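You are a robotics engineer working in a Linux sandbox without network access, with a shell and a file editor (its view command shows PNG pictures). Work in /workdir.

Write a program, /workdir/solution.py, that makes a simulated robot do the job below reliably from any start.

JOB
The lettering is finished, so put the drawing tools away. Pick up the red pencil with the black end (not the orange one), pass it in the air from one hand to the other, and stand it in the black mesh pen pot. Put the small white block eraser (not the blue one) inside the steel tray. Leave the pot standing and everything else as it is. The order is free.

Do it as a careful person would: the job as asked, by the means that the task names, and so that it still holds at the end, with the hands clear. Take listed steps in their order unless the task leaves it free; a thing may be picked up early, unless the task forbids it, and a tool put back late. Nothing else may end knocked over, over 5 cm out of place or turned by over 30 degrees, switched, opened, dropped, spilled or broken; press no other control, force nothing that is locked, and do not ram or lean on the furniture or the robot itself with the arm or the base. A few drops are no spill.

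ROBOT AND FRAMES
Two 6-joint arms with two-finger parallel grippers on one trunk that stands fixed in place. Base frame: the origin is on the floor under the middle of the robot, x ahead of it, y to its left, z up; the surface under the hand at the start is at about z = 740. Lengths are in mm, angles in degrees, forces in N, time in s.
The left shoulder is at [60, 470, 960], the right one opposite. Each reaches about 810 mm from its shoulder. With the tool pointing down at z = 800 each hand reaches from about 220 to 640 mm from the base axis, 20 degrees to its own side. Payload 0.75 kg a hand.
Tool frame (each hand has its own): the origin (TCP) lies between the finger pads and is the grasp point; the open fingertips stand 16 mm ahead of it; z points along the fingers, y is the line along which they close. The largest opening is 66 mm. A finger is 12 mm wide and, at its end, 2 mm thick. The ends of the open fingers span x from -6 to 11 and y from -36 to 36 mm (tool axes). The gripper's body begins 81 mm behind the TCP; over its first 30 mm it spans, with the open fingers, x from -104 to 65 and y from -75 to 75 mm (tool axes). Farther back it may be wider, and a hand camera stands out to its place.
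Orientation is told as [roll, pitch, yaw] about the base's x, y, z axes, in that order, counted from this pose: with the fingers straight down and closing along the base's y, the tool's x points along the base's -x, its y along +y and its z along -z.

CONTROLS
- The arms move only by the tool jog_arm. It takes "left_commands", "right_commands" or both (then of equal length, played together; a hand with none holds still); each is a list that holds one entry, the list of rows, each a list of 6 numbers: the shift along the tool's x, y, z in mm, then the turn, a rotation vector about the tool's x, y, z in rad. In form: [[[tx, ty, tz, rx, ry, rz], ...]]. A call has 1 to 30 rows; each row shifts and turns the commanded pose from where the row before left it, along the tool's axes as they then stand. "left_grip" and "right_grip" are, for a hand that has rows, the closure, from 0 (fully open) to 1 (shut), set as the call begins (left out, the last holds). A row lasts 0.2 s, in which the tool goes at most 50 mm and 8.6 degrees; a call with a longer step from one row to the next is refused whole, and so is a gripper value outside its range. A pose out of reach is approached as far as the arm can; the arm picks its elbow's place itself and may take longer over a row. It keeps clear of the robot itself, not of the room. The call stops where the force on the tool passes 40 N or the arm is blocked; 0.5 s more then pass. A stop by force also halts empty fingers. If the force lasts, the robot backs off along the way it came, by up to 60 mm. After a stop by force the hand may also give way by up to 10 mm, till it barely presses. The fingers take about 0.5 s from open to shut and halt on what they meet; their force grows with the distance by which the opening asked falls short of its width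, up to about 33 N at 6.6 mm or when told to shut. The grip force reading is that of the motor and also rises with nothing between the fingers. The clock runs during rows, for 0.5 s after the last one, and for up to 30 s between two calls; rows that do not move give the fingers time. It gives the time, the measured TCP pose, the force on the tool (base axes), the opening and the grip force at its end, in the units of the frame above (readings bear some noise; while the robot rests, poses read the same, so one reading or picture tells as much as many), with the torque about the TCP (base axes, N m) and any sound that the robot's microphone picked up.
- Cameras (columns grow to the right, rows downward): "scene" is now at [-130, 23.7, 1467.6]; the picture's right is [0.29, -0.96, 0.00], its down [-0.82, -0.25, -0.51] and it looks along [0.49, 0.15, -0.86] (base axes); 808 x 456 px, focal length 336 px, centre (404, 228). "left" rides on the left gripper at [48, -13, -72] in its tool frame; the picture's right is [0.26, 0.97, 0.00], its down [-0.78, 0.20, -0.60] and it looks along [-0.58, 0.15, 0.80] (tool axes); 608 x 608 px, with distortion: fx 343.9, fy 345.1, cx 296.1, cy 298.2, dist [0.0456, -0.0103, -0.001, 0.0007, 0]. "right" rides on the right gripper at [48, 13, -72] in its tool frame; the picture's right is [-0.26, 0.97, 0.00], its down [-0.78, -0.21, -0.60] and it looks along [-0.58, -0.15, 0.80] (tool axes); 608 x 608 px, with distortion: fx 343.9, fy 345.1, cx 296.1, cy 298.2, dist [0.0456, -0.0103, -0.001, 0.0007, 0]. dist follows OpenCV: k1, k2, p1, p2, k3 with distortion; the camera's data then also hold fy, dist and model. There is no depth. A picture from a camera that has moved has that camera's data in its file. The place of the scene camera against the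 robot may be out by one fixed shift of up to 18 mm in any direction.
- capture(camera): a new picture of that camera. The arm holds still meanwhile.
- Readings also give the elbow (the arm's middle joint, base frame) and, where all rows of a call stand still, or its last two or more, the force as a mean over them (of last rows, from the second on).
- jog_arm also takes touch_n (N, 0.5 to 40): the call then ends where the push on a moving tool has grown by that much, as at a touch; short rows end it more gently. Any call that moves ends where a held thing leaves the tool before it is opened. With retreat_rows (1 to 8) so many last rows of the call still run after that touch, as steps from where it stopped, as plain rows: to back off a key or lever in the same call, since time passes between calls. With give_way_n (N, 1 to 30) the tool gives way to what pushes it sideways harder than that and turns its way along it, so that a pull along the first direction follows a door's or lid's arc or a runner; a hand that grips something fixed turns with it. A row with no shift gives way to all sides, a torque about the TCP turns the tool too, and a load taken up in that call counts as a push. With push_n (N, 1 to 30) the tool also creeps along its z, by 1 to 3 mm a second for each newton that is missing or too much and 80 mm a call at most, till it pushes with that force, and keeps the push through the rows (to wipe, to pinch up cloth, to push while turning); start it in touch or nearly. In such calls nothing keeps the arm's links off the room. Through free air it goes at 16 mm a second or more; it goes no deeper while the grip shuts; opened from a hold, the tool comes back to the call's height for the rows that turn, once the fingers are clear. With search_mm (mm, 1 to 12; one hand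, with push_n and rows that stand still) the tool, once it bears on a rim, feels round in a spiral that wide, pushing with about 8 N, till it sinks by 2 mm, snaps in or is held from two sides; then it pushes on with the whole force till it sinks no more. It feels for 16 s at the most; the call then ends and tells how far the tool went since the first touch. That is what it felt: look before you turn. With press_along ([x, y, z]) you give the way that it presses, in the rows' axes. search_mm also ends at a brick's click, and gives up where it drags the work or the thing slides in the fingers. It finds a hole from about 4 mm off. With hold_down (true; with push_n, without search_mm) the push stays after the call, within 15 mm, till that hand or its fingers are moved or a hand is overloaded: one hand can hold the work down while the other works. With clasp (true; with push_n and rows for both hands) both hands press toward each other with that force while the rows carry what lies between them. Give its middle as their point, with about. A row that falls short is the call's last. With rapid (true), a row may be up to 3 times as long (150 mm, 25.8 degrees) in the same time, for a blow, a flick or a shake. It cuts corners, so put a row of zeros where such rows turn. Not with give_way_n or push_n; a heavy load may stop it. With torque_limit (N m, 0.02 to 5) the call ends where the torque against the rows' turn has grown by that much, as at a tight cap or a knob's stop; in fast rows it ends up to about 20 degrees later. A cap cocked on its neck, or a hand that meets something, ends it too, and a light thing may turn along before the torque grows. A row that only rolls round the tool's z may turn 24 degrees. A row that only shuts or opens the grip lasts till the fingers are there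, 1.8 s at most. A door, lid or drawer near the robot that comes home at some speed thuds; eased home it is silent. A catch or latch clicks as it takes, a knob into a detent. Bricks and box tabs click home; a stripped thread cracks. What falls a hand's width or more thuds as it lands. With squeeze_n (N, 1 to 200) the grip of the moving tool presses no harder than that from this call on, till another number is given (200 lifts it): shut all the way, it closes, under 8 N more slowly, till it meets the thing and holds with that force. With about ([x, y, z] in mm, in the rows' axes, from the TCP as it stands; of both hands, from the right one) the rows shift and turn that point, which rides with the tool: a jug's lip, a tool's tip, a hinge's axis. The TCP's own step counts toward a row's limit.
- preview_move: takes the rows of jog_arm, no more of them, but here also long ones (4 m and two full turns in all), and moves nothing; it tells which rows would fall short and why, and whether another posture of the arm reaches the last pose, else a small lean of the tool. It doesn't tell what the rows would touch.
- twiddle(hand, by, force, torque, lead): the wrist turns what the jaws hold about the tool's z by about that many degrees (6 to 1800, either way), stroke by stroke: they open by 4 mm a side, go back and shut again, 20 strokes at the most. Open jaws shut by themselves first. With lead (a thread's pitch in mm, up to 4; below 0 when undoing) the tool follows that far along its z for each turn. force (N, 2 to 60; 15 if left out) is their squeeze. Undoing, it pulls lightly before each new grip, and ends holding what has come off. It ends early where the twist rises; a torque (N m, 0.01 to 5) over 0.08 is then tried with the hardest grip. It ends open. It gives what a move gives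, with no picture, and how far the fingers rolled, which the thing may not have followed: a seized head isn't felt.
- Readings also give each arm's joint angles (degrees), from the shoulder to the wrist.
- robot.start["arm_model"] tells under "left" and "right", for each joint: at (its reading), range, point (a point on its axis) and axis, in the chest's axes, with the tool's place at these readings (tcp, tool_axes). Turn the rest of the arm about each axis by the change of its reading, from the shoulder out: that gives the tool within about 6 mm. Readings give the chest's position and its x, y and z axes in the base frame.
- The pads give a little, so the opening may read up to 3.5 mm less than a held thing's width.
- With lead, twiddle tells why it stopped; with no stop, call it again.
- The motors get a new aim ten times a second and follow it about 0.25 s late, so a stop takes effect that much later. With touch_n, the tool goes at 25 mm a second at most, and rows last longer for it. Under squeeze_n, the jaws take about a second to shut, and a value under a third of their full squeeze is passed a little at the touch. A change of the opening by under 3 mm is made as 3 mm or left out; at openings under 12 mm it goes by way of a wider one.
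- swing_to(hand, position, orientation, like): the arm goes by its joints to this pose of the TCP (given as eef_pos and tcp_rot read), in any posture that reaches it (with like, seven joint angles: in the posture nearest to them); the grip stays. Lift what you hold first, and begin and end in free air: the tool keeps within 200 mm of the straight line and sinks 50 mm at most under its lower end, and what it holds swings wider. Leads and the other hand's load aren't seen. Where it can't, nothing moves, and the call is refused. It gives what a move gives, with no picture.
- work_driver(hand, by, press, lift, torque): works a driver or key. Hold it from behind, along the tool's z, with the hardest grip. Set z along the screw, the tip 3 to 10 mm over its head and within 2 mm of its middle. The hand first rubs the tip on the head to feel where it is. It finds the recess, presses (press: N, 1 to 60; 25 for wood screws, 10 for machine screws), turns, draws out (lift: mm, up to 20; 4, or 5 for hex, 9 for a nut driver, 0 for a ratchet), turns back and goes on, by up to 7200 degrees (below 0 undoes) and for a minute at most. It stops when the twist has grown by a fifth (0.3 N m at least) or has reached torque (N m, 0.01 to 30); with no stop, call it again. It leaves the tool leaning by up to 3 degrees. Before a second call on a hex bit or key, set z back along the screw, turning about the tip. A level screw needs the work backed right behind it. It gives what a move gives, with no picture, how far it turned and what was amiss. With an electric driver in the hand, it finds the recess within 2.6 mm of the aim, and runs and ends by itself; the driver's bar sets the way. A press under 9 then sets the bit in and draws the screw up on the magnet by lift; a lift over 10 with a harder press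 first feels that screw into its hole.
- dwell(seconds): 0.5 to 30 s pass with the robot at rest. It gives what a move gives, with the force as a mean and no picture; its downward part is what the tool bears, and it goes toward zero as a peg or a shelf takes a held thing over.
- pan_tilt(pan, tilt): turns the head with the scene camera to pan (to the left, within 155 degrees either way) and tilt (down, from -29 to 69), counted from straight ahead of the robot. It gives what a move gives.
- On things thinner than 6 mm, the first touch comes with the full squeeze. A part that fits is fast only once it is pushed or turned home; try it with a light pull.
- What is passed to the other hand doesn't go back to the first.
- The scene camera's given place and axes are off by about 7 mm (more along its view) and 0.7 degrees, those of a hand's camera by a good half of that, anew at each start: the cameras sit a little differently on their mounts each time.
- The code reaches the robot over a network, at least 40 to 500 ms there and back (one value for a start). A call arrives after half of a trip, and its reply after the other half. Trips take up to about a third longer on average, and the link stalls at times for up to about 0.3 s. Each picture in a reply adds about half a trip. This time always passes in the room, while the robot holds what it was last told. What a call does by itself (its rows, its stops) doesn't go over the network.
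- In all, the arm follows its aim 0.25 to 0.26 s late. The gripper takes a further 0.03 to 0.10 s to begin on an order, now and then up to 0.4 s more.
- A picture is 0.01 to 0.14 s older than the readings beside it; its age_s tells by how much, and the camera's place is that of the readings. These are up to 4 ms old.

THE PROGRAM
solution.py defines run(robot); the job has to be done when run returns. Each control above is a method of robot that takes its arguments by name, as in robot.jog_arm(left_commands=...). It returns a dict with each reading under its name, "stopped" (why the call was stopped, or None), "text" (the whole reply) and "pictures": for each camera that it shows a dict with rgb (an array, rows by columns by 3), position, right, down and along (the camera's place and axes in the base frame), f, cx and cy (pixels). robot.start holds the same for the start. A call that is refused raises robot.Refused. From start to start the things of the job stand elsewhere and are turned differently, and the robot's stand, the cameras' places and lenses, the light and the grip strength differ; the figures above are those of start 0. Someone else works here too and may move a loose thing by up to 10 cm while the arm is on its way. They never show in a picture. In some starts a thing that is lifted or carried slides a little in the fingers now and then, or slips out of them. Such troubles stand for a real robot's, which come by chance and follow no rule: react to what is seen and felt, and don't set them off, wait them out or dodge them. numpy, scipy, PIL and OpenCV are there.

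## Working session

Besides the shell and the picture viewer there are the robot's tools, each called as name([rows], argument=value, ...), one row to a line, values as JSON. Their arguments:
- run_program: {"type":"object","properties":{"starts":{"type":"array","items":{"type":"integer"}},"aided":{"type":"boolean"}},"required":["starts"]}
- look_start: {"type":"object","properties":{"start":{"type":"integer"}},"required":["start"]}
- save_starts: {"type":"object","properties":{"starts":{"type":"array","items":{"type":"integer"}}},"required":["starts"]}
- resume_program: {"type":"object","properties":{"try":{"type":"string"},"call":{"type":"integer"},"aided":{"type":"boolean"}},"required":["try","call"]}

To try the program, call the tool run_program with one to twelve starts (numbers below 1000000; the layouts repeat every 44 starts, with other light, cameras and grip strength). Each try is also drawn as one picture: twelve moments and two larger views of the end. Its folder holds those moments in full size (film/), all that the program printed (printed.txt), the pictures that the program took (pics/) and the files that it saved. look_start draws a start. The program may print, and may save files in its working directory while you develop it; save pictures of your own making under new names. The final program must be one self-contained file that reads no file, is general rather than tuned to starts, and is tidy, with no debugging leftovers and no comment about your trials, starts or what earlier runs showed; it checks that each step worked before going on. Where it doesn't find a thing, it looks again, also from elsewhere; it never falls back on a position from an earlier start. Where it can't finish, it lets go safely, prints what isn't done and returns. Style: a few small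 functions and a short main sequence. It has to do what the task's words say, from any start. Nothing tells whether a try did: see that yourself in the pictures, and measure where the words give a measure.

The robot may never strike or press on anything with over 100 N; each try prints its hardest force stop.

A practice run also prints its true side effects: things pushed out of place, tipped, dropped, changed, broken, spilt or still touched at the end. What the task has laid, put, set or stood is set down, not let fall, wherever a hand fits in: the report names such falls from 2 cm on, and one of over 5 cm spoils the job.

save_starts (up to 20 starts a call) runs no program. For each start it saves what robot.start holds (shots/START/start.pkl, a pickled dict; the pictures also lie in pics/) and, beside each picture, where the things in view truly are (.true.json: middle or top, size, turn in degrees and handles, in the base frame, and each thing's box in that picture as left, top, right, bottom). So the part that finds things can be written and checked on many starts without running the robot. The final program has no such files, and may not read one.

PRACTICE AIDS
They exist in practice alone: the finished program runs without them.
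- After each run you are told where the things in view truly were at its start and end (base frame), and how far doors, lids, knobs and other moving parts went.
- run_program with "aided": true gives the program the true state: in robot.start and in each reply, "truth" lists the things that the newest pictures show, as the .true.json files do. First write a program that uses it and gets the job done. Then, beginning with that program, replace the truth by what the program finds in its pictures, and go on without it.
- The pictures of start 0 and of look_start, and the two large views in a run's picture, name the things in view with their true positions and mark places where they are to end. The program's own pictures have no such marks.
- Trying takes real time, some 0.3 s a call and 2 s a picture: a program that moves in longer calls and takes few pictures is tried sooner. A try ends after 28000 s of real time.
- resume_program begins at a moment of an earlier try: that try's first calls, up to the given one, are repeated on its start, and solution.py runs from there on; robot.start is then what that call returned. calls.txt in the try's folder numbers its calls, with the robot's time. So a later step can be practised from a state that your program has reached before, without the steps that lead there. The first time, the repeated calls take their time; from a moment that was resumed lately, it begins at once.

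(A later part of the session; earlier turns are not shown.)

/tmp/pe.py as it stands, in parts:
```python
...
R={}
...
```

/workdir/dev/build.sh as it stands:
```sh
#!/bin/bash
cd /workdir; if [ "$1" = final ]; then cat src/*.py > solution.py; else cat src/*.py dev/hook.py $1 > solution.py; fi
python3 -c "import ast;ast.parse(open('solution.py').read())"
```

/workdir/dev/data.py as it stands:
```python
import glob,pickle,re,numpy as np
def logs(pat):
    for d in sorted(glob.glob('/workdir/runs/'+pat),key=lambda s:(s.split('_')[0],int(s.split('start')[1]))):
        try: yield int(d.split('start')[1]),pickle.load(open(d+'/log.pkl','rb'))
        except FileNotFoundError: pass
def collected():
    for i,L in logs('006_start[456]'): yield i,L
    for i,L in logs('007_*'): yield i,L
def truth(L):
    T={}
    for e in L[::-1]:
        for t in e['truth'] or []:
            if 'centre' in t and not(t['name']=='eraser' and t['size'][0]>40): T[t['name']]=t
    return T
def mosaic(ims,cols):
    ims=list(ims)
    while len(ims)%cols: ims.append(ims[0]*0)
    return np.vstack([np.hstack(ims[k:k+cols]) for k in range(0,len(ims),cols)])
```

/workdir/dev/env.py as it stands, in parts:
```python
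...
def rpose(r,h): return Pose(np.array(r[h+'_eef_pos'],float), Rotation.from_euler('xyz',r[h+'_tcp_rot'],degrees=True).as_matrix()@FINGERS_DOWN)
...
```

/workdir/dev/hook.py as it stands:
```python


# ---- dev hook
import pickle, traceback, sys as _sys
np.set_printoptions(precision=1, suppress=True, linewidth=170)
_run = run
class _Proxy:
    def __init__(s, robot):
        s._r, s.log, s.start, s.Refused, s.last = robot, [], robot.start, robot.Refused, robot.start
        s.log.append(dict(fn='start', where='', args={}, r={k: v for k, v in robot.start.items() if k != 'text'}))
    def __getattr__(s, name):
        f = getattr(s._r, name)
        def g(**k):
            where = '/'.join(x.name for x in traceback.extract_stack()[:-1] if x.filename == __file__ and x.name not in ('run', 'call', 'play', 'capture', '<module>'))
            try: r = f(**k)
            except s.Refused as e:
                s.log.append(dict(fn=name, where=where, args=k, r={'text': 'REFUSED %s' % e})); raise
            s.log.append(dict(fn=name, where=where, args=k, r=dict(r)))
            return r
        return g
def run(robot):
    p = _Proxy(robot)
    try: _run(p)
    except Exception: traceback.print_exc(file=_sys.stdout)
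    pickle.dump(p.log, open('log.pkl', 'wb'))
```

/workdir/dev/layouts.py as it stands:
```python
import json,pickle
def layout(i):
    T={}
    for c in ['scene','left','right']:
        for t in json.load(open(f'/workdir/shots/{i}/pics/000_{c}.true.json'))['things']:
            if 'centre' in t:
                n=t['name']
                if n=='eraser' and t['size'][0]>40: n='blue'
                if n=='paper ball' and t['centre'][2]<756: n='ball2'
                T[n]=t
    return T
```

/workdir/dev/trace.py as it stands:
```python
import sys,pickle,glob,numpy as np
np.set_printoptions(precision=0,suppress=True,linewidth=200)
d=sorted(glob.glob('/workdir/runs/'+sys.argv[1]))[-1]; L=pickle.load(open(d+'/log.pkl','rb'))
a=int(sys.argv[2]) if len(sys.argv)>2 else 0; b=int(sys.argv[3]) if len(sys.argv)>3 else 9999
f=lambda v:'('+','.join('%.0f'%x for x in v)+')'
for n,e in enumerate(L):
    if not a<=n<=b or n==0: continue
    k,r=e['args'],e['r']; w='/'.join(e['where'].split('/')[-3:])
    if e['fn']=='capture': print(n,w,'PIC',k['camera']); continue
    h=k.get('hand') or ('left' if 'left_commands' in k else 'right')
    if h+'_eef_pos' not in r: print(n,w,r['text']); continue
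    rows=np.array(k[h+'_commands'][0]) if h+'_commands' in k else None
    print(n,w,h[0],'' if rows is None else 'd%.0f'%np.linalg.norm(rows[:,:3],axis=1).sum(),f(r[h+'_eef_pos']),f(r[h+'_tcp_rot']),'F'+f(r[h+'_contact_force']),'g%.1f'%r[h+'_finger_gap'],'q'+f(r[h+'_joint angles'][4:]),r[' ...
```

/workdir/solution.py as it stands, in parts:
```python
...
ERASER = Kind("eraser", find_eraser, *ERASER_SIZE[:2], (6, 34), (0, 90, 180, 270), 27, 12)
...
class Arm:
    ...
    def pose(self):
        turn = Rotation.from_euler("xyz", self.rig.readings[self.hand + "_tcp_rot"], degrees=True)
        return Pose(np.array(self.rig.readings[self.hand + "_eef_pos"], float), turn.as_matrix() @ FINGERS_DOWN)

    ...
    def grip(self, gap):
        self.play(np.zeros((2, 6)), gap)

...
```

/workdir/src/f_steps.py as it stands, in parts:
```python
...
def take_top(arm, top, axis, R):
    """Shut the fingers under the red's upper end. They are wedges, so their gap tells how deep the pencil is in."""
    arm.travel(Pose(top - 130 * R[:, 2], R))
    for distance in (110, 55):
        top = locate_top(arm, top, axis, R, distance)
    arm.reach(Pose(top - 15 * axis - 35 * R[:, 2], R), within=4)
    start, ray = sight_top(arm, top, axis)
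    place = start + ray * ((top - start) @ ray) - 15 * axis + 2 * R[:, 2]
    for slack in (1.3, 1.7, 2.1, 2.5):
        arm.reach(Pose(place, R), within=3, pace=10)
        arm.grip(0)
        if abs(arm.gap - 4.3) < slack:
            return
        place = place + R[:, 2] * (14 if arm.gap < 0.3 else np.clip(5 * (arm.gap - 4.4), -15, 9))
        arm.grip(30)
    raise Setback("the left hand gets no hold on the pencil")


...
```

run_program(starts=[57,58,59,60,61,62,64,66])

```text
start 57: the program ran to its end; ended at 180 s after 115 calls; force stops 0; side effects: none; picture: runs/016_start57/film.png
truly, at the start (base frame, mm): HB pencil middle [617.0, -149.0, 744.0], turned -28.0 degrees; pen pot top [404.0, -74.0, 744.0], turned 58.0 degrees; eraser middle [537.0, -5.0, 745.0], turned -179.0 degrees; steel tray top [360.0, 324.0, 744.0], turned -166.0 degrees; pen pot middle [404.0, -74.0, 789.0], turned 58.0 degrees; pot sharpener middle [426.0, 338.0, 760.0], turned -135.0 degrees; steel tray middle [360.0, 324.0, 753.0], turned -166.0 degrees; ruler middle [505.0, 386.0, 764.0], turned -112.0 degrees; paper ball middle [403.0, -261.0, 757.0]; sponge middle [304.0, -346.0, 756.0]; practice sheet middle [487.0, -388.0, 740.0], its own corners [[509.0, -262.0, 740.0], [361.0, -410.0, 740.0], [465.0, -515.0, 740.0], [614.0, -366.0, 740.0]], 100% lying open; paper ball middle [276.0, -445.0, 755.0]
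truly, at the end (base frame, mm): HB pencil middle [399.0, -60.0, 814.0], turned 95.0 degrees; eraser middle [328.0, 336.0, 749.0], turned 155.0 degrees; steel tray top [360.0, 324.0, 744.0], turned -166.0 degrees; paper ball middle [276.0, -445.0, 755.0]; sponge middle [304.0, -346.0, 756.0]; steel tray middle [360.0, 324.0, 753.0], turned -166.0 degrees; pot sharpener middle [426.0, 338.0, 760.0], turned -135.0 degrees; paper ball middle [403.0, -261.0, 757.0]; sharpener crank middle [337.0, -653.0, 801.0], turned to 0.0 degrees (shut 0.0, open 360.0); shavings drawer middle [379.0, -604.0, 763.0], slid to 0.0 (shut 0.0, open 46.0); ruler middle [505.0, 386.0, 764.0], turned -111.0 degrees; practice sheet middle [487.0, -388.0, 740.0], its own corners [[509.0, -262.0, 740.0], [361.0, -410.0, 740.0], [465.0, -515.0, 740.0], [614.0, -366.0, 740.0]], 100% lying open; glue stick middle [509.0, -700.0, 788.0], turned -135.0 degrees; 2B pencil middle [622.0, -439.0, 744.0], turned -131.0 degrees; pen pot middle [405.0, -74.0, 789.0], turned 58.0 degrees; 4B pencil middle [649.0, -451.0, 744.0], turned -137.0 degrees
truly, parts that move: shavings drawer slides from 0 (shut) to 46 (open) mm: 0 at the start, 0 to 0 on the way, 0 at the end; sharpener crank turns from 0 (shut) to 360 (open) degrees: 0 at the start, 0 to 0 on the way, 0 at the end

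start 58: the program ran to its end; ended at 189 s after 113 calls; force stops 0; side effects: none; picture: runs/016_start58/film.png
truly, at the start (base frame, mm): HB pencil middle [563.0, -213.0, 744.0], turned 163.0 degrees; pen pot top [376.0, -86.0, 744.0], turned 100.0 degrees; eraser middle [473.0, 12.0, 745.0], turned 165.0 degrees; steel tray top [395.0, 289.0, 744.0], turned -166.0 degrees; pen pot middle [376.0, -86.0, 789.0], turned 100.0 degrees; paper ball middle [438.0, -296.0, 757.0]; sponge middle [339.0, -382.0, 756.0]; steel tray middle [395.0, 289.0, 753.0], turned -166.0 degrees; pot sharpener middle [462.0, 302.0, 760.0], turned -135.0 degrees; practice sheet middle [523.0, -423.0, 740.0], its own corners [[545.0, -297.0, 740.0], [396.0, -445.0, 740.0], [501.0, -550.0, 740.0], [649.0, -402.0, 740.0]], 100% lying open; paper ball middle [312.0, -480.0, 755.0]; ruler middle [540.0, 350.0, 764.0], turned -112.0 degrees
truly, at the end (base frame, mm): HB pencil middle [372.0, -70.0, 817.0], turned -90.0 degrees; pen pot top [376.0, -86.0, 744.0], turned 100.0 degrees; eraser middle [379.0, 296.0, 749.0], turned 157.0 degrees; steel tray top [395.0, 289.0, 744.0], turned -166.0 degrees; paper ball middle [312.0, -480.0, 755.0]; sponge middle [339.0, -382.0, 756.0]; steel tray middle [395.0, 289.0, 753.0], turned -166.0 degrees; paper ball middle [438.0, -296.0, 757.0]; pot sharpener middle [462.0, 302.0, 760.0], turned -135.0 degrees; sharpener crank middle [373.0, -688.0, 801.0], turned to 0.0 degrees (shut 0.0, open 360.0); shavings drawer middle [415.0, -639.0, 763.0], slid to 0.0 (shut 0.0, open 46.0); practice sheet middle [523.0, -423.0, 740.0], its own corners [[545.0, -297.0, 740.0], [396.0, -445.0, 740.0], [501.0, -550.0, 740.0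], [649.0, -402.0, 740.0]], 100% lying open; ruler middle [540.0, 350.0, 764.0], turned -111.0 degrees; pen pot middle [376.0, -86.0, 789.0], turned 100.0 degrees; 2B pencil middle [658.0, -474.0, 744.0], turned -131.0 degrees
truly, parts that move: sharpener crank turns from 0 (shut) to 360 (open) degrees: 0 at the start, 0 to 0 on the way, 0 at the end; shavings drawer slides from 0 (shut) to 46 (open) mm: 0 at the start, 0 to 0 on the way, 0 at the end

start 59: the program ran to its end; ended at 175 s after 103 calls; force stops 0; side effects: none; picture: runs/016_start59/film.png
truly, at the start (base frame, mm): HB pencil middle [515.0, -264.0, 744.0], turned 138.0 degrees; pen pot top [334.0, -69.0, 744.0], turned 9.0 degrees; eraser middle [514.0, -70.0, 745.0], turned 149.0 degrees; steel tray top [360.0, 253.0, 744.0], turned -166.0 degrees; steel tray middle [360.0, 253.0, 753.0], turned -166.0 degrees; pot sharpener middle [426.0, 267.0, 760.0], turned -135.0 degrees; pen pot middle [334.0, -69.0, 789.0], turned 9.0 degrees; ruler middle [505.0, 315.0, 764.0], turned -112.0 degrees; paper ball middle [403.0, -332.0, 757.0]; sponge middle [304.0, -417.0, 756.0]
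truly, at the end (base frame, mm): HB pencil middle [335.0, -72.0, 830.0], turned 24.0 degrees; pen pot top [334.0, -69.0, 744.0], turned 9.0 degrees; eraser middle [335.0, 258.0, 749.0], turned 103.0 degrees; steel tray top [357.0, 250.0, 744.0], turned -166.0 degrees; sponge middle [304.0, -417.0, 756.0]; paper ball middle [277.0, -516.0, 755.0]; paper ball middle [403.0, -332.0, 757.0]; steel tray middle [357.0, 250.0, 753.0], turned -166.0 degrees; pot sharpener middle [424.0, 263.0, 760.0], turned -136.0 degrees; practice sheet middle [487.0, -459.0, 740.0], its own corners [[509.0, -332.0, 740.0], [361.0, -481.0, 740.0], [465.0, -585.0, 740.0], [614.0, -437.0, 740.0]], 100% lying open; ruler middle [505.0, 313.0, 763.0], turned -111.0 degrees; shavings drawer middle [379.0, -675.0, 763.0], slid to 0.0 (shut 0.0, open 46.0); sharpener crank middle [337.0, -724.0, 801.0], turned to 0.0 degrees (shut 0.0, open 360.0); pen pot middle [334.0, -69.0, 789.0], turned 9.0 degrees; 2B pencil middle [622.0, -509.0, 744.0], turned -131.0 degrees; 4B pencil middle [649.0, -522.0, 744.0], turned -137.0 degrees
truly, parts that move: shavings drawer slides from 0 (shut) to 46 (open) mm: 0 at the start, 0 to 0 on the way, 0 at the end; sharpener crank turns from 0 (shut) to 360 (open) degrees: 0 at the start, 0 to 0 on the way, 0 at the end

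start 60: the program ran to its end; ended at 272 s after 142 calls; force stops 0; side effects: none; picture: runs/016_start60/film.png
truly, at the start (base frame, mm): HB pencil middle [566.0, -226.0, 744.0], turned -143.0 degrees; pen pot top [383.0, -91.0, 744.0], turned -29.0 degrees; eraser middle [468.0, -130.0, 745.0], turned 156.0 degrees; steel tray top [430.0, 253.0, 744.0], turned -166.0 degrees; pen pot middle [383.0, -91.0, 789.0], turned -29.0 degrees; paper ball middle [473.0, -331.0, 757.0]; steel tray middle [430.0, 253.0, 753.0], turned -166.0 degrees; sponge middle [375.0, -417.0, 756.0]; pot sharpener middle [497.0, 267.0, 760.0], turned -135.0 degrees; ruler middle [575.0, 315.0, 764.0], turned -112.0 degrees; paper ball middle [347.0, -516.0, 755.0]; practice sheet middle [558.0, -459.0, 740.0], its own corners [[580.0, -332.0, 740.0], [431.0, -481.0, 740.0], [536.0, -585.0, 740.0], [685.0, -437.0, 740.0]], 100% lying open
truly, at the end (base frame, mm): HB pencil middle [385.0, -90.0, 830.0], turned -82.0 degrees; pen pot top [383.0, -91.0, 744.0], turned -29.0 degrees; eraser middle [414.0, 262.0, 749.0], turned -27.0 degrees; steel tray top [430.0, 253.0, 744.0], turned -166.0 degrees; sponge middle [375.0, -417.0, 756.0]; paper ball middle [347.0, -516.0, 755.0]; paper ball middle [473.0, -331.0, 757.0]; steel tray middle [430.0, 253.0, 753.0], turned -166.0 degrees; pot sharpener middle [497.0, 267.0, 760.0], turned -135.0 degrees; practice sheet middle [558.0, -459.0, 740.0], its own corners [[580.0, -332.0, 740.0], [431.0, -481.0, 740.0], [536.0, -585.0, 740.0], [685.0, -437.0, 740.0]], 100% lying open; ruler middle [575.0, 315.0, 764.0], turned -111.0 degrees; shavings drawer middle [450.0, -675.0, 763.0], slid to 0.0 (shut 0.0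, open 46.0); sharpener crank middle [408.0, -724.0, 801.0], turned to 0.0 degrees (shut 0.0, open 360.0); pen pot middle [383.0, -91.0, 789.0], turned -29.0 degrees
truly, parts that move: shavings drawer slides from 0 (shut) to 46 (open) mm: 0 at the start, 0 to 0 on the way, 0 at the end; sharpener crank turns from 0 (shut) to 360 (open) degrees: 0 at the start, 0 to 0 on the way, 0 at the end

start 61: the program ran to its end; ended at 161 s after 99 calls; force stops 0; side effects: none; picture: runs/016_start61/film.png
truly, at the start (base frame, mm): HB pencil middle [602.0, -225.0, 744.0], turned 74.0 degrees; pen pot top [449.0, -105.0, 744.0], turned -61.0 degrees; eraser middle [542.0, 86.0, 745.0], turned -38.0 degrees; steel tray top [395.0, 289.0, 744.0], turned -166.0 degrees; sharpener crank middle [373.0, -688.0, 801.0], turned to 0.0 degrees (shut 0.0, open 360.0); shavings drawer middle [415.0, -639.0, 763.0], slid to 0.0 (shut 0.0, open 46.0); glue stick middle [545.0, -735.0, 788.0], turned -135.0 degrees; paper ball middle [312.0, -480.0, 755.0]; steel tray middle [395.0, 289.0, 753.0], turned -166.0 degrees; pot sharpener middle [462.0, 302.0, 760.0], turned -135.0 degrees; pen pot middle [449.0, -105.0, 789.0], turned -61.0 degrees; sponge middle [339.0, -382.0, 756.0]; marker pen middle [654.0, -654.0, 749.0], turned -130.0 degrees; ruler middle [540.0, 350.0, 764.0], turned -112.0 degrees; practice sheet middle [523.0, -423.0, 740.0], its own corners [[545.0, -297.0, 740.0], [396.0, -445.0, 740.0], [501.0, -550.0, 740.0], [649.0, -402.0, 740.0]], 100% lying open
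truly, at the end (base frame, mm): HB pencil middle [445.0, -87.0, 814.0], turned 104.0 degrees; pen pot top [447.0, -101.0, 744.0], turned -64.0 degrees; eraser middle [389.0, 290.0, 749.0], turned -29.0 degrees; steel tray top [395.0, 289.0, 744.0], turned -166.0 degrees; sponge middle [339.0, -382.0, 756.0]; paper ball middle [312.0, -480.0, 755.0]; steel tray middle [395.0, 289.0, 753.0], turned -166.0 degrees; paper ball middle [438.0, -296.0, 757.0]; pot sharpener middle [462.0, 302.0, 760.0], turned -135.0 degrees; sharpener crank middle [373.0, -688.0, 801.0], turned to 0.0 degrees (shut 0.0, open 360.0); shavings drawer middle [415.0, -639.0, 763.0], slid to 0.0 (shut 0.0, open 46.0); practice sheet middle [523.0, -423.0, 740.0], its own corners [[545.0, -297.0, 740.0], [396.0, -445.0, 740.0], [501.0, -550.0, 740.0], [649.0, -402.0, 740.0]], 100% lying open; ruler middle [540.0, 350.0, 764.0], turned -111.0 degrees; pen pot middle [447.0, -101.0, 789.0], turned -64.0 degrees; 2B pencil middle [658.0, -474.0, 744.0], turned -131.0 degrees
truly, parts that move: sharpener crank turns from 0 (shut) to 360 (open) degrees: 0 at the start, 0 to 0 on the way, 0 at the end; shavings drawer slides from 0 (shut) to 46 (open) mm: 0 at the start, 0 to 0 on the way, 0 at the end

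start 62: the program ran to its end; ended at 203 s after 130 calls; force stops 0; side effects: none; picture: runs/016_start62/film.png
truly, at the start (base frame, mm): HB pencil middle [535.0, -240.0, 744.0], turned -124.0 degrees; pen pot top [431.0, -66.0, 744.0], turned 7.0 degrees; eraser middle [498.0, -124.0, 745.0], turned 69.0 degrees; steel tray top [395.0, 218.0, 744.0], turned -166.0 degrees; pen pot middle [431.0, -66.0, 789.0], turned 7.0 degrees; paper ball middle [438.0, -367.0, 757.0]; steel tray middle [395.0, 218.0, 753.0], turned -166.0 degrees; sponge middle [340.0, -452.0, 756.0]; pot sharpener middle [462.0, 232.0, 760.0], turned -135.0 degrees; paper ball middle [312.0, -551.0, 755.0]; ruler middle [540.0, 280.0, 764.0], turned -112.0 degrees; practice sheet middle [523.0, -494.0, 740.0], its own corners [[545.0, -368.0, 740.0], [396.0, -516.0, 740.0], [501.0, -621.0, 740.0], [649.0, -472.0, 740.0]], 100% lying open
truly, at the end (base frame, mm): HB pencil middle [424.0, -51.0, 816.0], turned -64.0 degrees; pen pot top [431.0, -66.0, 744.0], turned 7.0 degrees; eraser middle [371.0, 208.0, 749.0], turned 135.0 degrees; steel tray top [395.0, 218.0, 744.0], turned -166.0 degrees; sponge middle [340.0, -452.0, 756.0]; paper ball middle [312.0, -551.0, 755.0]; paper ball middle [438.0, -367.0, 757.0]; steel tray middle [395.0, 218.0, 753.0], turned -166.0 degrees; pot sharpener middle [462.0, 232.0, 760.0], turned -135.0 degrees; practice sheet middle [523.0, -494.0, 740.0], its own corners [[545.0, -368.0, 740.0], [396.0, -516.0, 740.0], [501.0, -621.0, 740.0], [649.0, -472.0, 740.0]], 100% lying open; ruler middle [540.0, 280.0, 764.0], turned -111.0 degrees; shavings drawer middle [415.0, -710.0, 763.0], slid to 0.0 (shut 0.0, open 46.0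); sharpener crank middle [373.0, -759.0, 801.0], turned to 0.0 degrees (shut 0.0, open 360.0); pen pot middle [431.0, -66.0, 789.0], turned 7.0 degrees
truly, parts that move: shavings drawer slides from 0 (shut) to 46 (open) mm: 0 at the start, 0 to 0 on the way, 0 at the end; sharpener crank turns from 0 (shut) to 360 (open) degrees: 0 at the start, 0 to 0 on the way, 0 at the end

start 64: the program ran to its end; ended at 158 s after 97 calls; force stops 0; side effects: none; picture: runs/016_start64/film.png
truly, at the start (base frame, mm): HB pencil middle [509.0, -221.0, 744.0], turned -130.0 degrees; pen pot top [364.0, -63.0, 744.0], turned 108.0 degrees; eraser middle [456.0, 60.0, 745.0], turned 167.0 degrees; steel tray top [360.0, 253.0, 744.0], turned -166.0 degrees; pen pot middle [364.0, -63.0, 789.0], turned 108.0 degrees; steel tray middle [360.0, 253.0, 753.0], turned -166.0 degrees; pot sharpener middle [426.0, 267.0, 760.0], turned -135.0 degrees; ruler middle [505.0, 315.0, 764.0], turned -112.0 degrees; paper ball middle [403.0, -332.0, 757.0]; sponge middle [304.0, -417.0, 756.0]
truly, at the end (base frame, mm): HB pencil middle [364.0, -63.0, 830.0], turned 53.0 degrees; pen pot top [364.0, -63.0, 744.0], turned 108.0 degrees; eraser middle [351.0, 242.0, 749.0], turned 140.0 degrees; steel tray top [360.0, 253.0, 744.0], turned -166.0 degrees; sponge middle [304.0, -417.0, 756.0]; paper ball middle [277.0, -516.0, 755.0]; paper ball middle [403.0, -332.0, 757.0]; steel tray middle [360.0, 253.0, 753.0], turned -166.0 degrees; pot sharpener middle [426.0, 267.0, 760.0], turned -135.0 degrees; practice sheet middle [487.0, -459.0, 740.0], its own corners [[509.0, -332.0, 740.0], [361.0, -481.0, 740.0], [465.0, -585.0, 740.0], [614.0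, -437.0, 740.0]], 100% lying open; ruler middle [505.0, 315.0, 764.0], turned -111.0 degrees; shavings drawer middle [379.0, -675.0, 763.0], slid to 0.0 (shut 0.0, open 46.0); sharpener crank middle [337.0, -724.0, 801.0], turned to 0.0 degrees (shut 0.0, open 360.0); pen pot middle [364.0, -63.0, 789.0], turned 108.0 degrees; 2B pencil middle [622.0, -509.0, 744.0], turned -131.0 degrees; 4B pencil middle [649.0, -522.0, 744.0], turned -137.0 degrees
truly, parts that move: shavings drawer slides from 0 (shut) to 46 (open) mm: 0 at the start, 0 to 0 on the way, 0 at the end; sharpener crank turns from 0 (shut) to 360 (open) degrees: 0 at the start, 0 to 0 on the way, 0 at the end

start 66: the program ran to its end; ended at 172 s after 102 calls; force stops 0; side effects: none; picture: runs/016_start66/film.png
truly, at the start (base frame, mm): HB pencil middle [572.0, -203.0, 744.0], turned -2.0 degrees; pen pot top [386.0, -113.0, 744.0], turned 103.0 degrees; eraser middle [473.0, 8.0, 745.0], turned 89.0 degrees; steel tray top [360.0, 253.0, 744.0], turned -166.0 degrees; pen pot middle [386.0, -113.0, 789.0], turned 103.0 degrees; steel tray middle [360.0, 253.0, 753.0], turned -166.0 degrees; pot sharpener middle [426.0, 267.0, 760.0], turned -135.0 degrees; paper ball middle [403.0, -332.0, 757.0]; ruler middle [505.0, 315.0, 764.0], turned -112.0 degrees; sponge middle [304.0, -417.0, 756.0]
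truly, at the end (base frame, mm): HB pencil middle [386.0, -123.0, 814.0], turned -80.0 degrees; eraser middle [346.0, 242.0, 749.0], turned 145.0 degrees; steel tray top [360.0, 253.0, 744.0], turned -166.0 degrees; sponge middle [304.0, -417.0, 756.0]; paper ball middle [277.0, -516.0, 755.0]; paper ball middle [403.0, -332.0, 757.0]; steel tray middle [360.0, 253.0, 753.0], turned -166.0 degrees; pot sharpener middle [426.0, 267.0, 760.0], turned -135.0 degrees; practice sheet middle [487.0, -459.0, 740.0], its own corners [[509.0, -332.0, 740.0], [361.0, -481.0, 740.0], [465.0, -585.0, 740.0], [614.0, -437.0, 740.0]], 100% lying open; ruler middle [505.0, 315.0, 764.0], turned -111.0 degrees; shavings drawer middle [379.0, -675.0, 763.0], slid to 0.0 (shut 0.0, open 46.0); sharpener crank middle [337.0, -724.0, 801.0], turned to 0.0 degrees (shut 0.0, open 360.0); pen pot middle [386.0, -109.0, 789.0], turned 104.0 degrees; 2B pencil middle [622.0, -509.0, 744.0], turned -131.0 degrees; 4B pencil middle [649.0, -522.0, 744.0], turned -137.0 degrees
truly, parts that move: shavings drawer slides from 0 (shut) to 46 (open) mm: 0 at the start, 0 to 0 on the way, 0 at the end; sharpener crank turns from 0 (shut) to 360 (open) degrees: 0 at the start, 0 to 0 on the way, 0 at the end
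```

```bash
cd /workdir && for d in runs/016_*; do echo "== $d"; cat $d/printed.txt; done; python3 dev/sum.py '016_*'
```

```text
== runs/016_start57
== runs/016_start58
== runs/016_start59
== runs/016_start60
== runs/016_start61
== runs/016_start62
== runs/016_start64
== runs/016_start66
57 20 z756; l17.4; 28 z766; 51 z763; r7.8; l2.2; l6.3; l2.2; aim; aim; 105 z865
58 20 z757; l18.0; 28 z767; 51 z757; r6.8; l1.5; l6.0; l2.6; aim; aim; 103 z874
59 21 z764; l14.6; 30 z760; 53 z755; r6.8; l4.4; aim; aim; 93 z887
60 21 z752; r18.7; 28 z766; 49 z760; l18.0; 57 z766; 80 z756; r6.7; l1.4; l6.2; l2.9; aim; aim; 132 z880
61 19 z758; l18.0; 28 z767; 51 z756; r7.0; l3.7; aim; aim; 89 z868
62 19 z765; r17.9; 26 z762; 48 z759; l18.1; 56 z767; 81 z757; r7.0; l6.0; l3.7; aim; aim; 122 z894
64 19 z760; l17.6; 28 z765; 52 z756; r6.9; l5.2; aim; 89 z878
66 19 z756; l17.5; 27 z768; 53 z757; r6.9; l4.0; aim; aim; 92 z865
```

View /workdir/runs/016_start60/film.png

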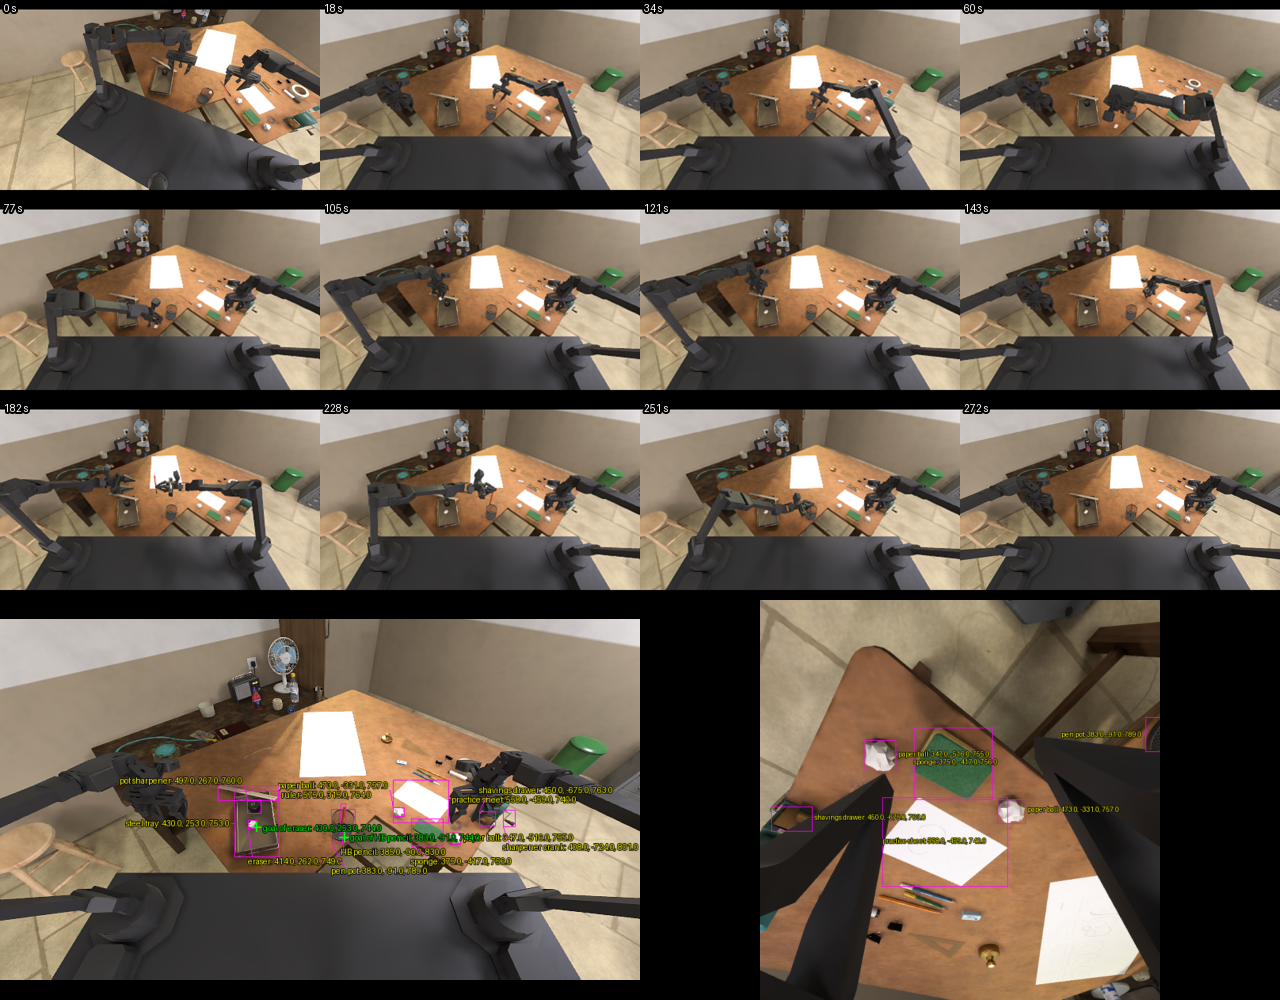

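```bash
cd /workdir && python3 dev/trace.py 016_start57 60 90 | cut -c1-170; python3 dev/trace.py 016_start58 68 88 | cut -c1-170
```

```text
60 take_top/travel/swing l  (535,195,1149) (-180,-86,149) F(-5,1,2) g65.9 q(-0,-27,0) 
61 travel/move/jog l d151 (430,201,1043) (179,-81,92) F(-12,1,2) g65.9 q(-76,-88,45) 
62 take_top/locate_top/jog l d47 (398,176,1020) (-175,-82,84) F(12,-1,-6) g65.9 q(-73,-86,39) 
63 take_top/locate_top/jog l d12 (403,175,1022) (-175,-82,85) F(-2,2,-9) g65.9 q(-72,-86,40) 
64 locate_top/sight_top/look PIC left
65 take_top/locate_top/jog l d48 (449,174,1042) (169,-81,101) F(-12,2,3) g65.9 q(-74,-86,45) 
66 locate_top/sight_top/look PIC left
67 take_top/locate_top/jog l d93 (423,89,1025) (-179,-82,88) F(-12,6,3) g65.9 q(-66,-77,42) 
68 take_top/locate_top/jog l d12 (433,84,1025) (179,-81,91) F(-13,6,2) g65.9 q(-65,-77,43) 
69 locate_top/sight_top/look PIC left
70 take_top/locate_top/jog l d46 (479,88,1024) (-180,-81,90) F(-14,7,3) g65.9 q(-68,-77,48) 
71 locate_top/sight_top/look PIC left
72 reach/move/jog l d30 (463,71,1020) (-171,-82,81) F(15,-6,-7) g65.9 q(-67,-74,48) 
73 reach/move/jog l d18 (456,71,1038) (-180,-82,90) F(14,-6,-6) g65.9 q(-66,-74,48) 
74 take_top/sight_top/look PIC left
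75 reach/move/jog l d35 (453,40,1058) (171,-81,99) F(-13,10,0) g65.9 q(-65,-70,49) 
76 reach/move/jog l d17 (458,36,1042) (180,-81,90) F(-13,9,3) g65.9 q(-65,-70,49) 
77 hand_over/take_top/grip l d0 (456,33,1042) (-174,-81,83) F(-14,7,3) g2.2 q(-65,-70,50) 
78 hand_over/take_top/grip l d0 (456,33,1042) (-172,-81,82) F(0,-1,0) g30.0 q(-65,-70,51) 
79 reach/move/jog l d14 (462,45,1035) (177,-82,94) F(9,-6,-0) g30.0 q(-65,-71,48) 
80 reach/move/jog l d8 (459,47,1031) (-176,-82,86) F(15,-10,-6) g30.0 q(-65,-71,48) 
81 reach/move/jog l d10 (457,48,1039) (-177,-82,87) F(8,-6,-6) g30.0 q(-65,-72,49) 
82 hand_over/take_top/grip l d0 (456,47,1040) (-174,-82,84) F(10,-7,-1) g6.3 q(-66,-72,50) 
83 hand_over/take_top/grip l d0 (456,48,1041) (-177,-82,87) F(11,-7,-7) g30.3 q(-65,-72,49) 
84 reach/move/jog l d10 (455,42,1045) (179,-82,90) F(-4,4,-5) g30.3 q(-65,-71,50) 
85 reach/move/jog l d5 (457,38,1050) (175,-81,95) F(-9,7,-1) g30.3 q(-65,-70,49) 
86 reach/move/jog l d8 (458,38,1051) (173,-81,98) F(-7,4,4) g30.3 q(-64,-70,49) 
87 reach/move/jog l d9 (458,37,1043) (179,-82,91) F(-6,3,3) g30.3 q(-65,-70,49) 
88 hand_over/take_top/grip l d0 (456,36,1042) (-172,-82,81) F(-6,3,2) g2.2 q(-65,-70,51) 
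89 hand_over/let_go/grip r d0 (432,22,964) (-180,-81,-90) F(-5,-4,4) g31.8 q(124,70,-142) 
90 back_off/move/jog r d89 (433,-64,949) (169,-81,-79) F(13,8,-10) g31.8 q(118,79,-144) 
68 take_top/locate_top/jog l d48 (456,75,1009) (-2,-86,-88) F(-13,6,2) g65.5 q(-77,-66,53) 
69 locate_top/sight_top/look PIC left
70 reach/move/jog l d32 (437,62,1006) (-18,-85,-73) F(16,-8,-6) g65.5 q(-76,-64,53) 
71 reach/move/jog l d17 (432,62,1022) (2,-87,-92) F(15,-7,-5) g65.5 q(-75,-64,52) 
72 take_top/sight_top/look PIC left
73 reach/move/jog l d36 (430,28,1037) (28,-87,-118) F(-12,9,1) g65.5 q(-74,-60,54) 
74 reach/move/jog l d17 (433,26,1020) (-2,-86,-88) F(-13,8,2) g65.5 q(-73,-60,54) 
75 hand_over/take_top/grip l d0 (434,25,1021) (6,-86,-95) F(-8,6,3) g1.5 q(-73,-60,53) 
76 hand_over/take_top/grip l d0 (434,24,1021) (-0,-87,-90) F(-6,4,2) g30.4 q(-73,-60,54) 
77 reach/move/jog l d15 (435,36,1013) (-10,-86,-80) F(9,-7,-2) g30.4 q(-74,-62,54) 
78 reach/move/jog l d9 (435,39,1011) (-13,-86,-77) F(15,-10,-6) g30.4 q(-74,-62,54) 
79 reach/move/jog l d10 (433,41,1022) (2,-87,-92) F(16,-10,-5) g30.4 q(-74,-62,53) 
80 hand_over/take_top/grip l d0 (433,41,1022) (4,-86,-94) F(5,-3,-1) g6.0 q(-74,-62,53) 
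81 hand_over/take_top/grip l d0 (433,41,1022) (4,-86,-94) F(11,-8,-5) g29.9 q(-74,-62,53) 
82 reach/move/jog l d10 (432,35,1027) (4,-87,-94) F(-6,5,-4) g29.9 q(-74,-61,54) 
83 reach/move/jog l d7 (434,32,1032) (19,-87,-109) F(-12,10,2) g29.9 q(-74,-61,54) 
84 reach/move/jog l d11 (434,31,1025) (10,-87,-100) F(-3,4,3) g29.9 q(-74,-61,53) 
85 hand_over/take_top/grip l d0 (434,30,1023) (10,-87,-100) F(-3,4,3) g2.6 q(-74,-61,53) 
86 hand_over/let_go/grip r d0 (429,18,970) (1,-86,88) F(-5,-4,2) g32.0 q(112,58,-132) 
87 back_off/move/jog r d92 (431,-68,976) (18,-86,72) F(14,9,-7) g32.0 q(107,66,-134) 
88 hand_over/move/jog r d145 (419,-213,950) (0,-31,90) F(-1,-1,-10) g32.0 q(33,58,-83) 
```

```bash
cd /workdir && ls runs/016_start57 && cat > dev/moved.py <<'EOF'
exec(open('/workdir/dev/env.py').read())
for i,L in logs(sys.argv[1]):
    if i%44>31: continue
    T=layout(i%44); out=[]
    for n,e in enumerate(L):
        for h in('left','right'):
            if e['args'].get(h+'_grip')==1 and 'pick_up' in e['where']:
                k='HB pencil' if 'pencil' in e['where'] else 'eraser'
                p=rpose(e['r'],h); tip=p.p+12*p.R[:,2]
                if k in T: out.append('%s %s %s g%.1f'%(h[0],k[:6],np.round(tip-T[k]['centre']).astype(int),e['r'][h+'_finger_gap']))
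    print(i,'; '.join(out))
EOF
python3 dev/moved.py '016_*'
```

```text
calls.txt
film
film.png
log.pkl
pics
printed.txt
solution.py
57 l eraser [ 3 -5  2] g17.4; r HB pen [-27  34  10] g7.8
58 l eraser [5 2 0] g18.0; r HB pen [-9 11  1] g6.8
59 l eraser [ 20 -17  10] g14.6; r HB pen [-8  8 -1] g6.8
60 r eraser [ 0  1 -5] g18.7; l eraser [-168  150    4] g18.0; r HB pen [-11 -10   0] g6.7
61 l eraser [2 2 2] g18.0; r HB pen [-14 -37   0] g7.0
62 r eraser [13 10 10] g17.9; l eraser [-219  146    2] g18.1; r HB pen [-6 -7  1] g7.0
64 l eraser [ 0 -5  3] g17.6; r HB pen [ -7 -10   0] g6.9
66 l eraser [-1  0  0] g17.5; r HB pen [-22   1   0] g6.9
```

```bash
cd /workdir && python3 - <<'EOF'
f='src/f_steps.py'; s=open(f).read()
s=s.replace("- 15 * axis + 2 * R[:, 2]\n","- 15 * axis\n")
s=s.replace("for slack in (1.3, 1.7, 2.1, 2.5):","for slack in (1.7, 2.1, 2.5, 2.6):").replace("abs(arm.gap - 4.3) < slack","abs(arm.gap - 3.9) < slack")
s=s.replace("np.clip(5 * (arm.gap - 4.4), -15, 9))","3 * (arm.gap - 4))")
open(f,'w').write(s)
EOF
cat > dev/x3.py <<'EOF'


# ---- fault injection: each fault fires once
_fired = set()
def _drop(arm, name):
    if name in FAULTS and name not in _fired:
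        _fired.add(name); print('FAULT', name, arm.pose.p)
        arm.grip(arm.gap + 16); arm.grip(0)
def _wrap(name, before=None, after=None):
    f = globals()[name]
    def g(*a, **k):
        if before: before(*a)
        r = f(*a, **k)
        if after: after(*a)
        return r
    globals()[name] = g
_wrap('lay_in_tray', before=lambda rig, desk: _drop(rig.left, 'e_up'))
_wrap('set_down', before=lambda arm, pose: arm.hand == 'left' and arm.load.kind is ERASER and arm.holding and _drop(arm, 'e_tray'))
_wrap('hand_over', before=lambda rig, desk: _drop(rig.right, 'p_up'), after=lambda rig, desk: _drop(rig.left, 'p_left'))
_wrap('take_top', before=lambda arm, *a: _drop(arm.rig.right, 'p_hold'))
EOF
cat > dev/fault.sh <<'EOF'
#!/bin/bash
cd /workdir; dev/build.sh dev/x3.py; echo "FAULTS = '$*'.split()" >> solution.py
EOF
chmod +x dev/fault.sh; dev/fault.sh e_up p_up p_left; tail -3 solution.py
```

```text
_wrap('hand_over', before=lambda rig, desk: _drop(rig.right, 'p_up'), after=lambda rig, desk: _drop(rig.left, 'p_left'))
_wrap('take_top', before=lambda arm, *a: _drop(arm.rig.right, 'p_hold'))
FAULTS = 'e_up p_up p_left'.split()
```

run_program(starts=[1000,1001,1002,1003], aided=true)

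```text
start 1000: the program ran to its end; ended at 584 s after 357 calls; force stops 1, the hardest at 40 N; side effects: ruler was pushed out of place; eraser was dropped, not set down; pencil was dropped, not set down; picture: runs/017_start1000/film.png
truly, at the start (base frame, mm): HB pencil middle [689.0, -221.0, 744.0], turned -95.0 degrees; pen pot top [454.0, -139.0, 744.0], turned 132.0 degrees; eraser middle [412.0, 29.0, 745.0], turned -3.0 degrees; steel tray top [395.0, 289.0, 744.0], turned -166.0 degrees; sharpener crank middle [373.0, -688.0, 801.0], turned to 0.0 degrees (shut 0.0, open 360.0); shavings drawer middle [415.0, -639.0, 763.0], slid to 0.0 (shut 0.0, open 46.0); glue stick middle [545.0, -735.0, 788.0], turned -135.0 degrees; paper ball middle [312.0, -480.0, 755.0]; steel tray middle [395.0, 289.0, 753.0], turned -166.0 degrees; pot sharpener middle [462.0, 302.0, 760.0], turned -135.0 degrees; sponge middle [339.0, -382.0, 756.0]; marker pen middle [654.0, -654.0, 749.0], turned -130.0 degrees; ruler middle [540.0, 350.0, 764.0], turned -112.0 degrees; pen pot middle [454.0, -139.0, 789.0], turned 132.0 degrees; practice sheet middle [523.0, -423.0, 740.0], its own corners [[545.0, -297.0, 740.0], [396.0, -445.0, 740.0], [501.0, -550.0, 740.0], [649.0, -402.0, 740.0]], 100% lying open
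truly, at the end (base frame, mm): HB pencil middle [453.0, -161.0, 814.0], turned -140.0 degrees; pen pot top [460.0, -147.0, 744.0], turned 133.0 degrees; eraser middle [381.0, 277.0, 749.0], turned -34.0 degrees; steel tray top [401.0, 279.0, 744.0], turned -164.0 degrees; paper ball middle [312.0, -480.0, 755.0]; sponge middle [339.0, -382.0, 756.0]; steel tray middle [401.0, 279.0, 753.0], turned -164.0 degrees; paper ball middle [438.0, -296.0, 757.0]; pot sharpener middle [468.0, 294.0, 760.0], turned -133.0 degrees; sharpener crank middle [373.0, -688.0, 801.0], turned to 0.0 degrees (shut 0.0, open 360.0); shavings drawer middle [415.0, -639.0, 763.0], slid to 0.0 (shut 0.0, open 46.0); practice sheet middle [523.0, -423.0, 740.0], its own corners [[545.0, -297.0, 740.0], [396.0, -445.0, 740.0], [501.0, -550.0, 740.0], [649.0, -402.0, 740.0]], 100% lying open; pen pot middle [460.0, -147.0, 789.0], turned 133.0 degrees; ruler middle [588.0, 348.0, 741.0], turned -94.0 degrees; 2B pencil middle [658.0, -474.0, 744.0], turned -131.0 degrees
truly, parts that move: sharpener crank turns from 0 (shut) to 360 (open) degrees: 0 at the start, 0 to 0 on the way, 0 at the end; shavings drawer slides from 0 (shut) to 46 (open) mm: 0 at the start, 0 to 0 on the way, 0 at the end
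FAULT e_up [404.   37.2 914. ]
Setback: the eraser is not in the left hand
Setback: the right arm was stopped in row 1 (right hand): the held thing left the tool; the commanded pose is now the measured one
Setback: the pencil is not in the right hand
Setback: the pencil is not in the right hand
FAULT p_up [ 662.6 -268.3  907.9]
Setback: the pencil is not in the right hand
FAULT p_left [ 425.8   74.7 1020.3]
Setback: the pencil is not to be seen in the hand
Setback: the pencil is not in the left hand
Setback: the pencil is not in the left hand
Setback: the pencil is not in the left hand

start 1001: the program ran to its end; ended at 369 s after 224 calls; force stops 0; side effects: eraser was dropped, not set down; pencil was dropped, not set down; picture: runs/017_start1001/film.png
truly, at the start (base frame, mm): HB pencil middle [495.0, -146.0, 744.0], turned -61.0 degrees; pen pot top [320.0, -60.0, 744.0], turned 166.0 degrees; eraser middle [530.0, -80.0, 745.0], turned 98.0 degrees; steel tray top [360.0, 253.0, 744.0], turned -166.0 degrees; pen pot middle [320.0, -60.0, 789.0], turned 166.0 degrees; steel tray middle [360.0, 253.0, 753.0], turned -166.0 degrees; pot sharpener middle [426.0, 267.0, 760.0], turned -135.0 degrees; paper ball middle [403.0, -332.0, 757.0]; ruler middle [505.0, 315.0, 764.0], turned -112.0 degrees; sponge middle [304.0, -417.0, 756.0]
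truly, at the end (base frame, mm): HB pencil middle [322.0, -46.0, 814.0], turned 72.0 degrees; pen pot top [320.0, -60.0, 744.0], turned 166.0 degrees; eraser middle [351.0, 257.0, 749.0], turned 148.0 degrees; steel tray top [364.0, 268.0, 744.0], turned -167.0 degrees; sponge middle [304.0, -417.0, 756.0]; paper ball middle [276.0, -516.0, 755.0]; paper ball middle [403.0, -332.0, 757.0]; steel tray middle [364.0, 268.0, 753.0], turned -167.0 degrees; pot sharpener middle [430.0, 279.0, 760.0], turned -136.0 degrees; practice sheet middle [487.0, -459.0, 740.0], its own corners [[509.0, -332.0, 740.0], [361.0, -481.0, 740.0], [465.0, -585.0, 740.0], [614.0, -437.0, 740.0]], 100% lying open; ruler middle [519.0, 329.0, 762.0], turned -109.0 degrees; shavings drawer middle [379.0, -675.0, 763.0], slid to 0.0 (shut 0.0, open 46.0); sharpener crank middle [337.0, -724.0, 801.0], turned to 0.0 degrees (shut 0.0, open 360.0); pen pot middle [320.0, -60.0, 789.0], turned 166.0 degrees; 2B pencil middle [622.0, -509.0, 744.0], turned -131.0 degrees; 4B pencil middle [649.0, -522.0, 744.0], turned -137.0 degrees
truly, parts that move: shavings drawer slides from 0 (shut) to 46 (open) mm: 0 at the start, 0 to 0 on the way, 0 at the end; sharpener crank turns from 0 (shut) to 360 (open) degrees: 0 at the start, 0 to 0 on the way, 0 at the end
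FAULT e_up [314.2 101.6 921. ]
Setback: the eraser is not in the left hand
FAULT p_up [ 491.2 -169.8  919.5]
Setback: the pencil is not in the right hand
FAULT p_left [ 405.4   34.  1014.9]
Setback: the pencil is not to be seen in the hand

start 1002: the program ran to its end; ended at 618 s after 353 calls; force stops 0; side effects: eraser on the floor; eraser was dropped, not set down; eraser was let fall 15 cm into its place; picture: runs/017_start1002/film.png
truly, at the start (base frame, mm): HB pencil middle [559.0, -200.0, 744.0], turned -112.0 degrees; pen pot top [389.0, -96.0, 744.0], turned -131.0 degrees; eraser middle [562.0, -33.0, 745.0], turned 70.0 degrees; steel tray top [395.0, 288.0, 744.0], turned -166.0 degrees; pen pot middle [389.0, -96.0, 789.0], turned -131.0 degrees; steel tray middle [395.0, 288.0, 753.0], turned -166.0 degrees; paper ball middle [438.0, -296.0, 757.0]; pot sharpener middle [462.0, 302.0, 760.0], turned -135.0 degrees; sponge middle [339.0, -382.0, 756.0]; ruler middle [540.0, 350.0, 764.0], turned -112.0 degrees; paper ball middle [312.0, -481.0, 755.0]; practice sheet middle [523.0, -424.0, 740.0], its own corners [[544.0, -297.0, 740.0], [396.0, -445.0, 740.0], [501.0, -550.0, 740.0], [649.0, -402.0, 740.0]], 100% lying open
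truly, at the end (base frame, mm): HB pencil middle [379.0, -86.0, 814.0], turned 134.0 degrees; pen pot top [389.0, -97.0, 744.0], turned -131.0 degrees; eraser middle [284.0, 12.0, 5.0], turned 45.0 degrees; steel tray top [388.0, 285.0, 744.0], turned -167.0 degrees; sponge middle [339.0, -382.0, 756.0]; paper ball middle [312.0, -481.0, 755.0]; steel tray middle [388.0, 285.0, 753.0], turned -167.0 degrees; paper ball middle [438.0, -296.0, 757.0]; pot sharpener middle [456.0, 298.0, 760.0], turned -136.0 degrees; sharpener crank middle [372.0, -688.0, 801.0], turned to 0.0 degrees (shut 0.0, open 360.0); shavings drawer middle [414.0, -639.0, 763.0], slid to 0.0 (shut 0.0, open 46.0); practice sheet middle [523.0, -424.0, 740.0], its own corners [[544.0, -297.0, 740.0], [396.0, -445.0, 740.0], [501.0, -550.0, 740.0], [649.0, -402.0, 740.0]], 100% lying open; ruler middle [539.0, 347.0, 763.0], turned -112.0 degrees; pen pot middle [389.0, -97.0, 789.0], turned -131.0 degrees; 2B pencil middle [657.0, -474.0, 744.0], turned -131.0 degrees
truly, parts that move: sharpener crank turns from 0 (shut) to 360 (open) degrees: 0 at the start, 0 to 0 on the way, 0 at the end; shavings drawer slides from 0 (shut) to 46 (open) mm: 0 at the start, 0 to 0 on the way, 0 at the end; clip jaw turns from 0 (shut) to 40 (open) degrees: -0 at the start, -0 to -0 on the way, -0 at the end
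Setback: the right arm does not get to its goal
Setback: something is in the way under the eraser
Setback: something is in the way under the eraser
Setback: something is in the way under the eraser
Setback: something is in the way under the eraser
Setback: the right arm was stopped in row 7 (right hand): the held thing left the tool; the commanded pose is now the measured one
FAULT e_up [302.5  39.6 919.8]
Setback: the eraser is not in the left hand
Setback: the eraser is not in the right hand
Setback: the eraser is not in the right hand
Setback: the eraser is no longer under the hand
Not done: the eraser is not seen in the tray
FAULT p_up [ 534.4 -223.3  914.1]
Setback: the pencil is not in the right hand
FAULT p_left [ 455.6   43.2 1049.1]
Setback: the pencil is not to be seen in the hand

start 1003: the program ran to its end; ended at 341 s after 203 calls; force stops 0; side effects: none; picture: runs/017_start1003/film.png
truly, at the start (base frame, mm): HB pencil middle [562.0, -135.0, 744.0], turned -6.0 degrees; pen pot top [359.0, -83.0, 744.0], turned 170.0 degrees; eraser middle [543.0, 100.0, 745.0], turned -12.0 degrees; steel tray top [360.0, 253.0, 744.0], turned -166.0 degrees; pot sharpener middle [426.0, 267.0, 760.0], turned -135.0 degrees; steel tray middle [360.0, 253.0, 753.0], turned -166.0 degrees; pen pot middle [359.0, -83.0, 789.0], turned 170.0 degrees; ruler middle [505.0, 315.0, 764.0], turned -112.0 degrees; paper ball middle [403.0, -332.0, 757.0]; sponge middle [304.0, -417.0, 756.0]
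truly, at the end (base frame, mm): HB pencil middle [370.0, -87.0, 830.0], turned 28.0 degrees; pen pot top [359.0, -83.0, 744.0], turned 169.0 degrees; eraser middle [331.0, 237.0, 749.0], turned 137.0 degrees; steel tray top [353.0, 246.0, 744.0], turned -166.0 degrees; sponge middle [304.0, -417.0, 756.0]; paper ball middle [276.0, -516.0, 755.0]; paper ball middle [403.0, -332.0, 757.0]; steel tray middle [353.0, 246.0, 753.0], turned -166.0 degrees; pot sharpener middle [421.0, 261.0, 760.0], turned -135.0 degrees; practice sheet middle [487.0, -459.0, 740.0], its own corners [[509.0, -332.0, 740.0], [361.0, -481.0, 740.0], [465.0, -585.0, 740.0], [614.0, -437.0, 740.0]], 100% lying open; ruler middle [507.0, 311.0, 763.0], turned -117.0 degrees; shavings drawer middle [379.0, -675.0, 763.0], slid to 0.0 (shut 0.0, open 46.0); sharpener crank middle [337.0, -724.0, 801.0], turned to 0.0 degrees (shut 0.0, open 360.0); pen pot middle [359.0, -83.0, 789.0], turned 169.0 degrees; 2B pencil middle [622.0, -509.0, 744.0], turned -131.0 degrees; 4B pencil middle [649.0, -522.0, 744.0], turned -137.0 degrees
truly, parts that move: shavings drawer slides from 0 (shut) to 46 (open) mm: 0 at the start, 0 to 0 on the way, 0 at the end; sharpener crank turns from 0 (shut) to 360 (open) degrees: 0 at the start, 0 to 0 on the way, 0 at the end
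FAULT e_up [521.6 124.1 911.9]
Setback: the eraser is not in the left hand
FAULT p_up [ 525.2 -141.2  915.1]
Setback: the pencil is not in the right hand
FAULT p_left [ 468.1   38.5 1047.3]
Setback: the pencil is not to be seen in the hand
```

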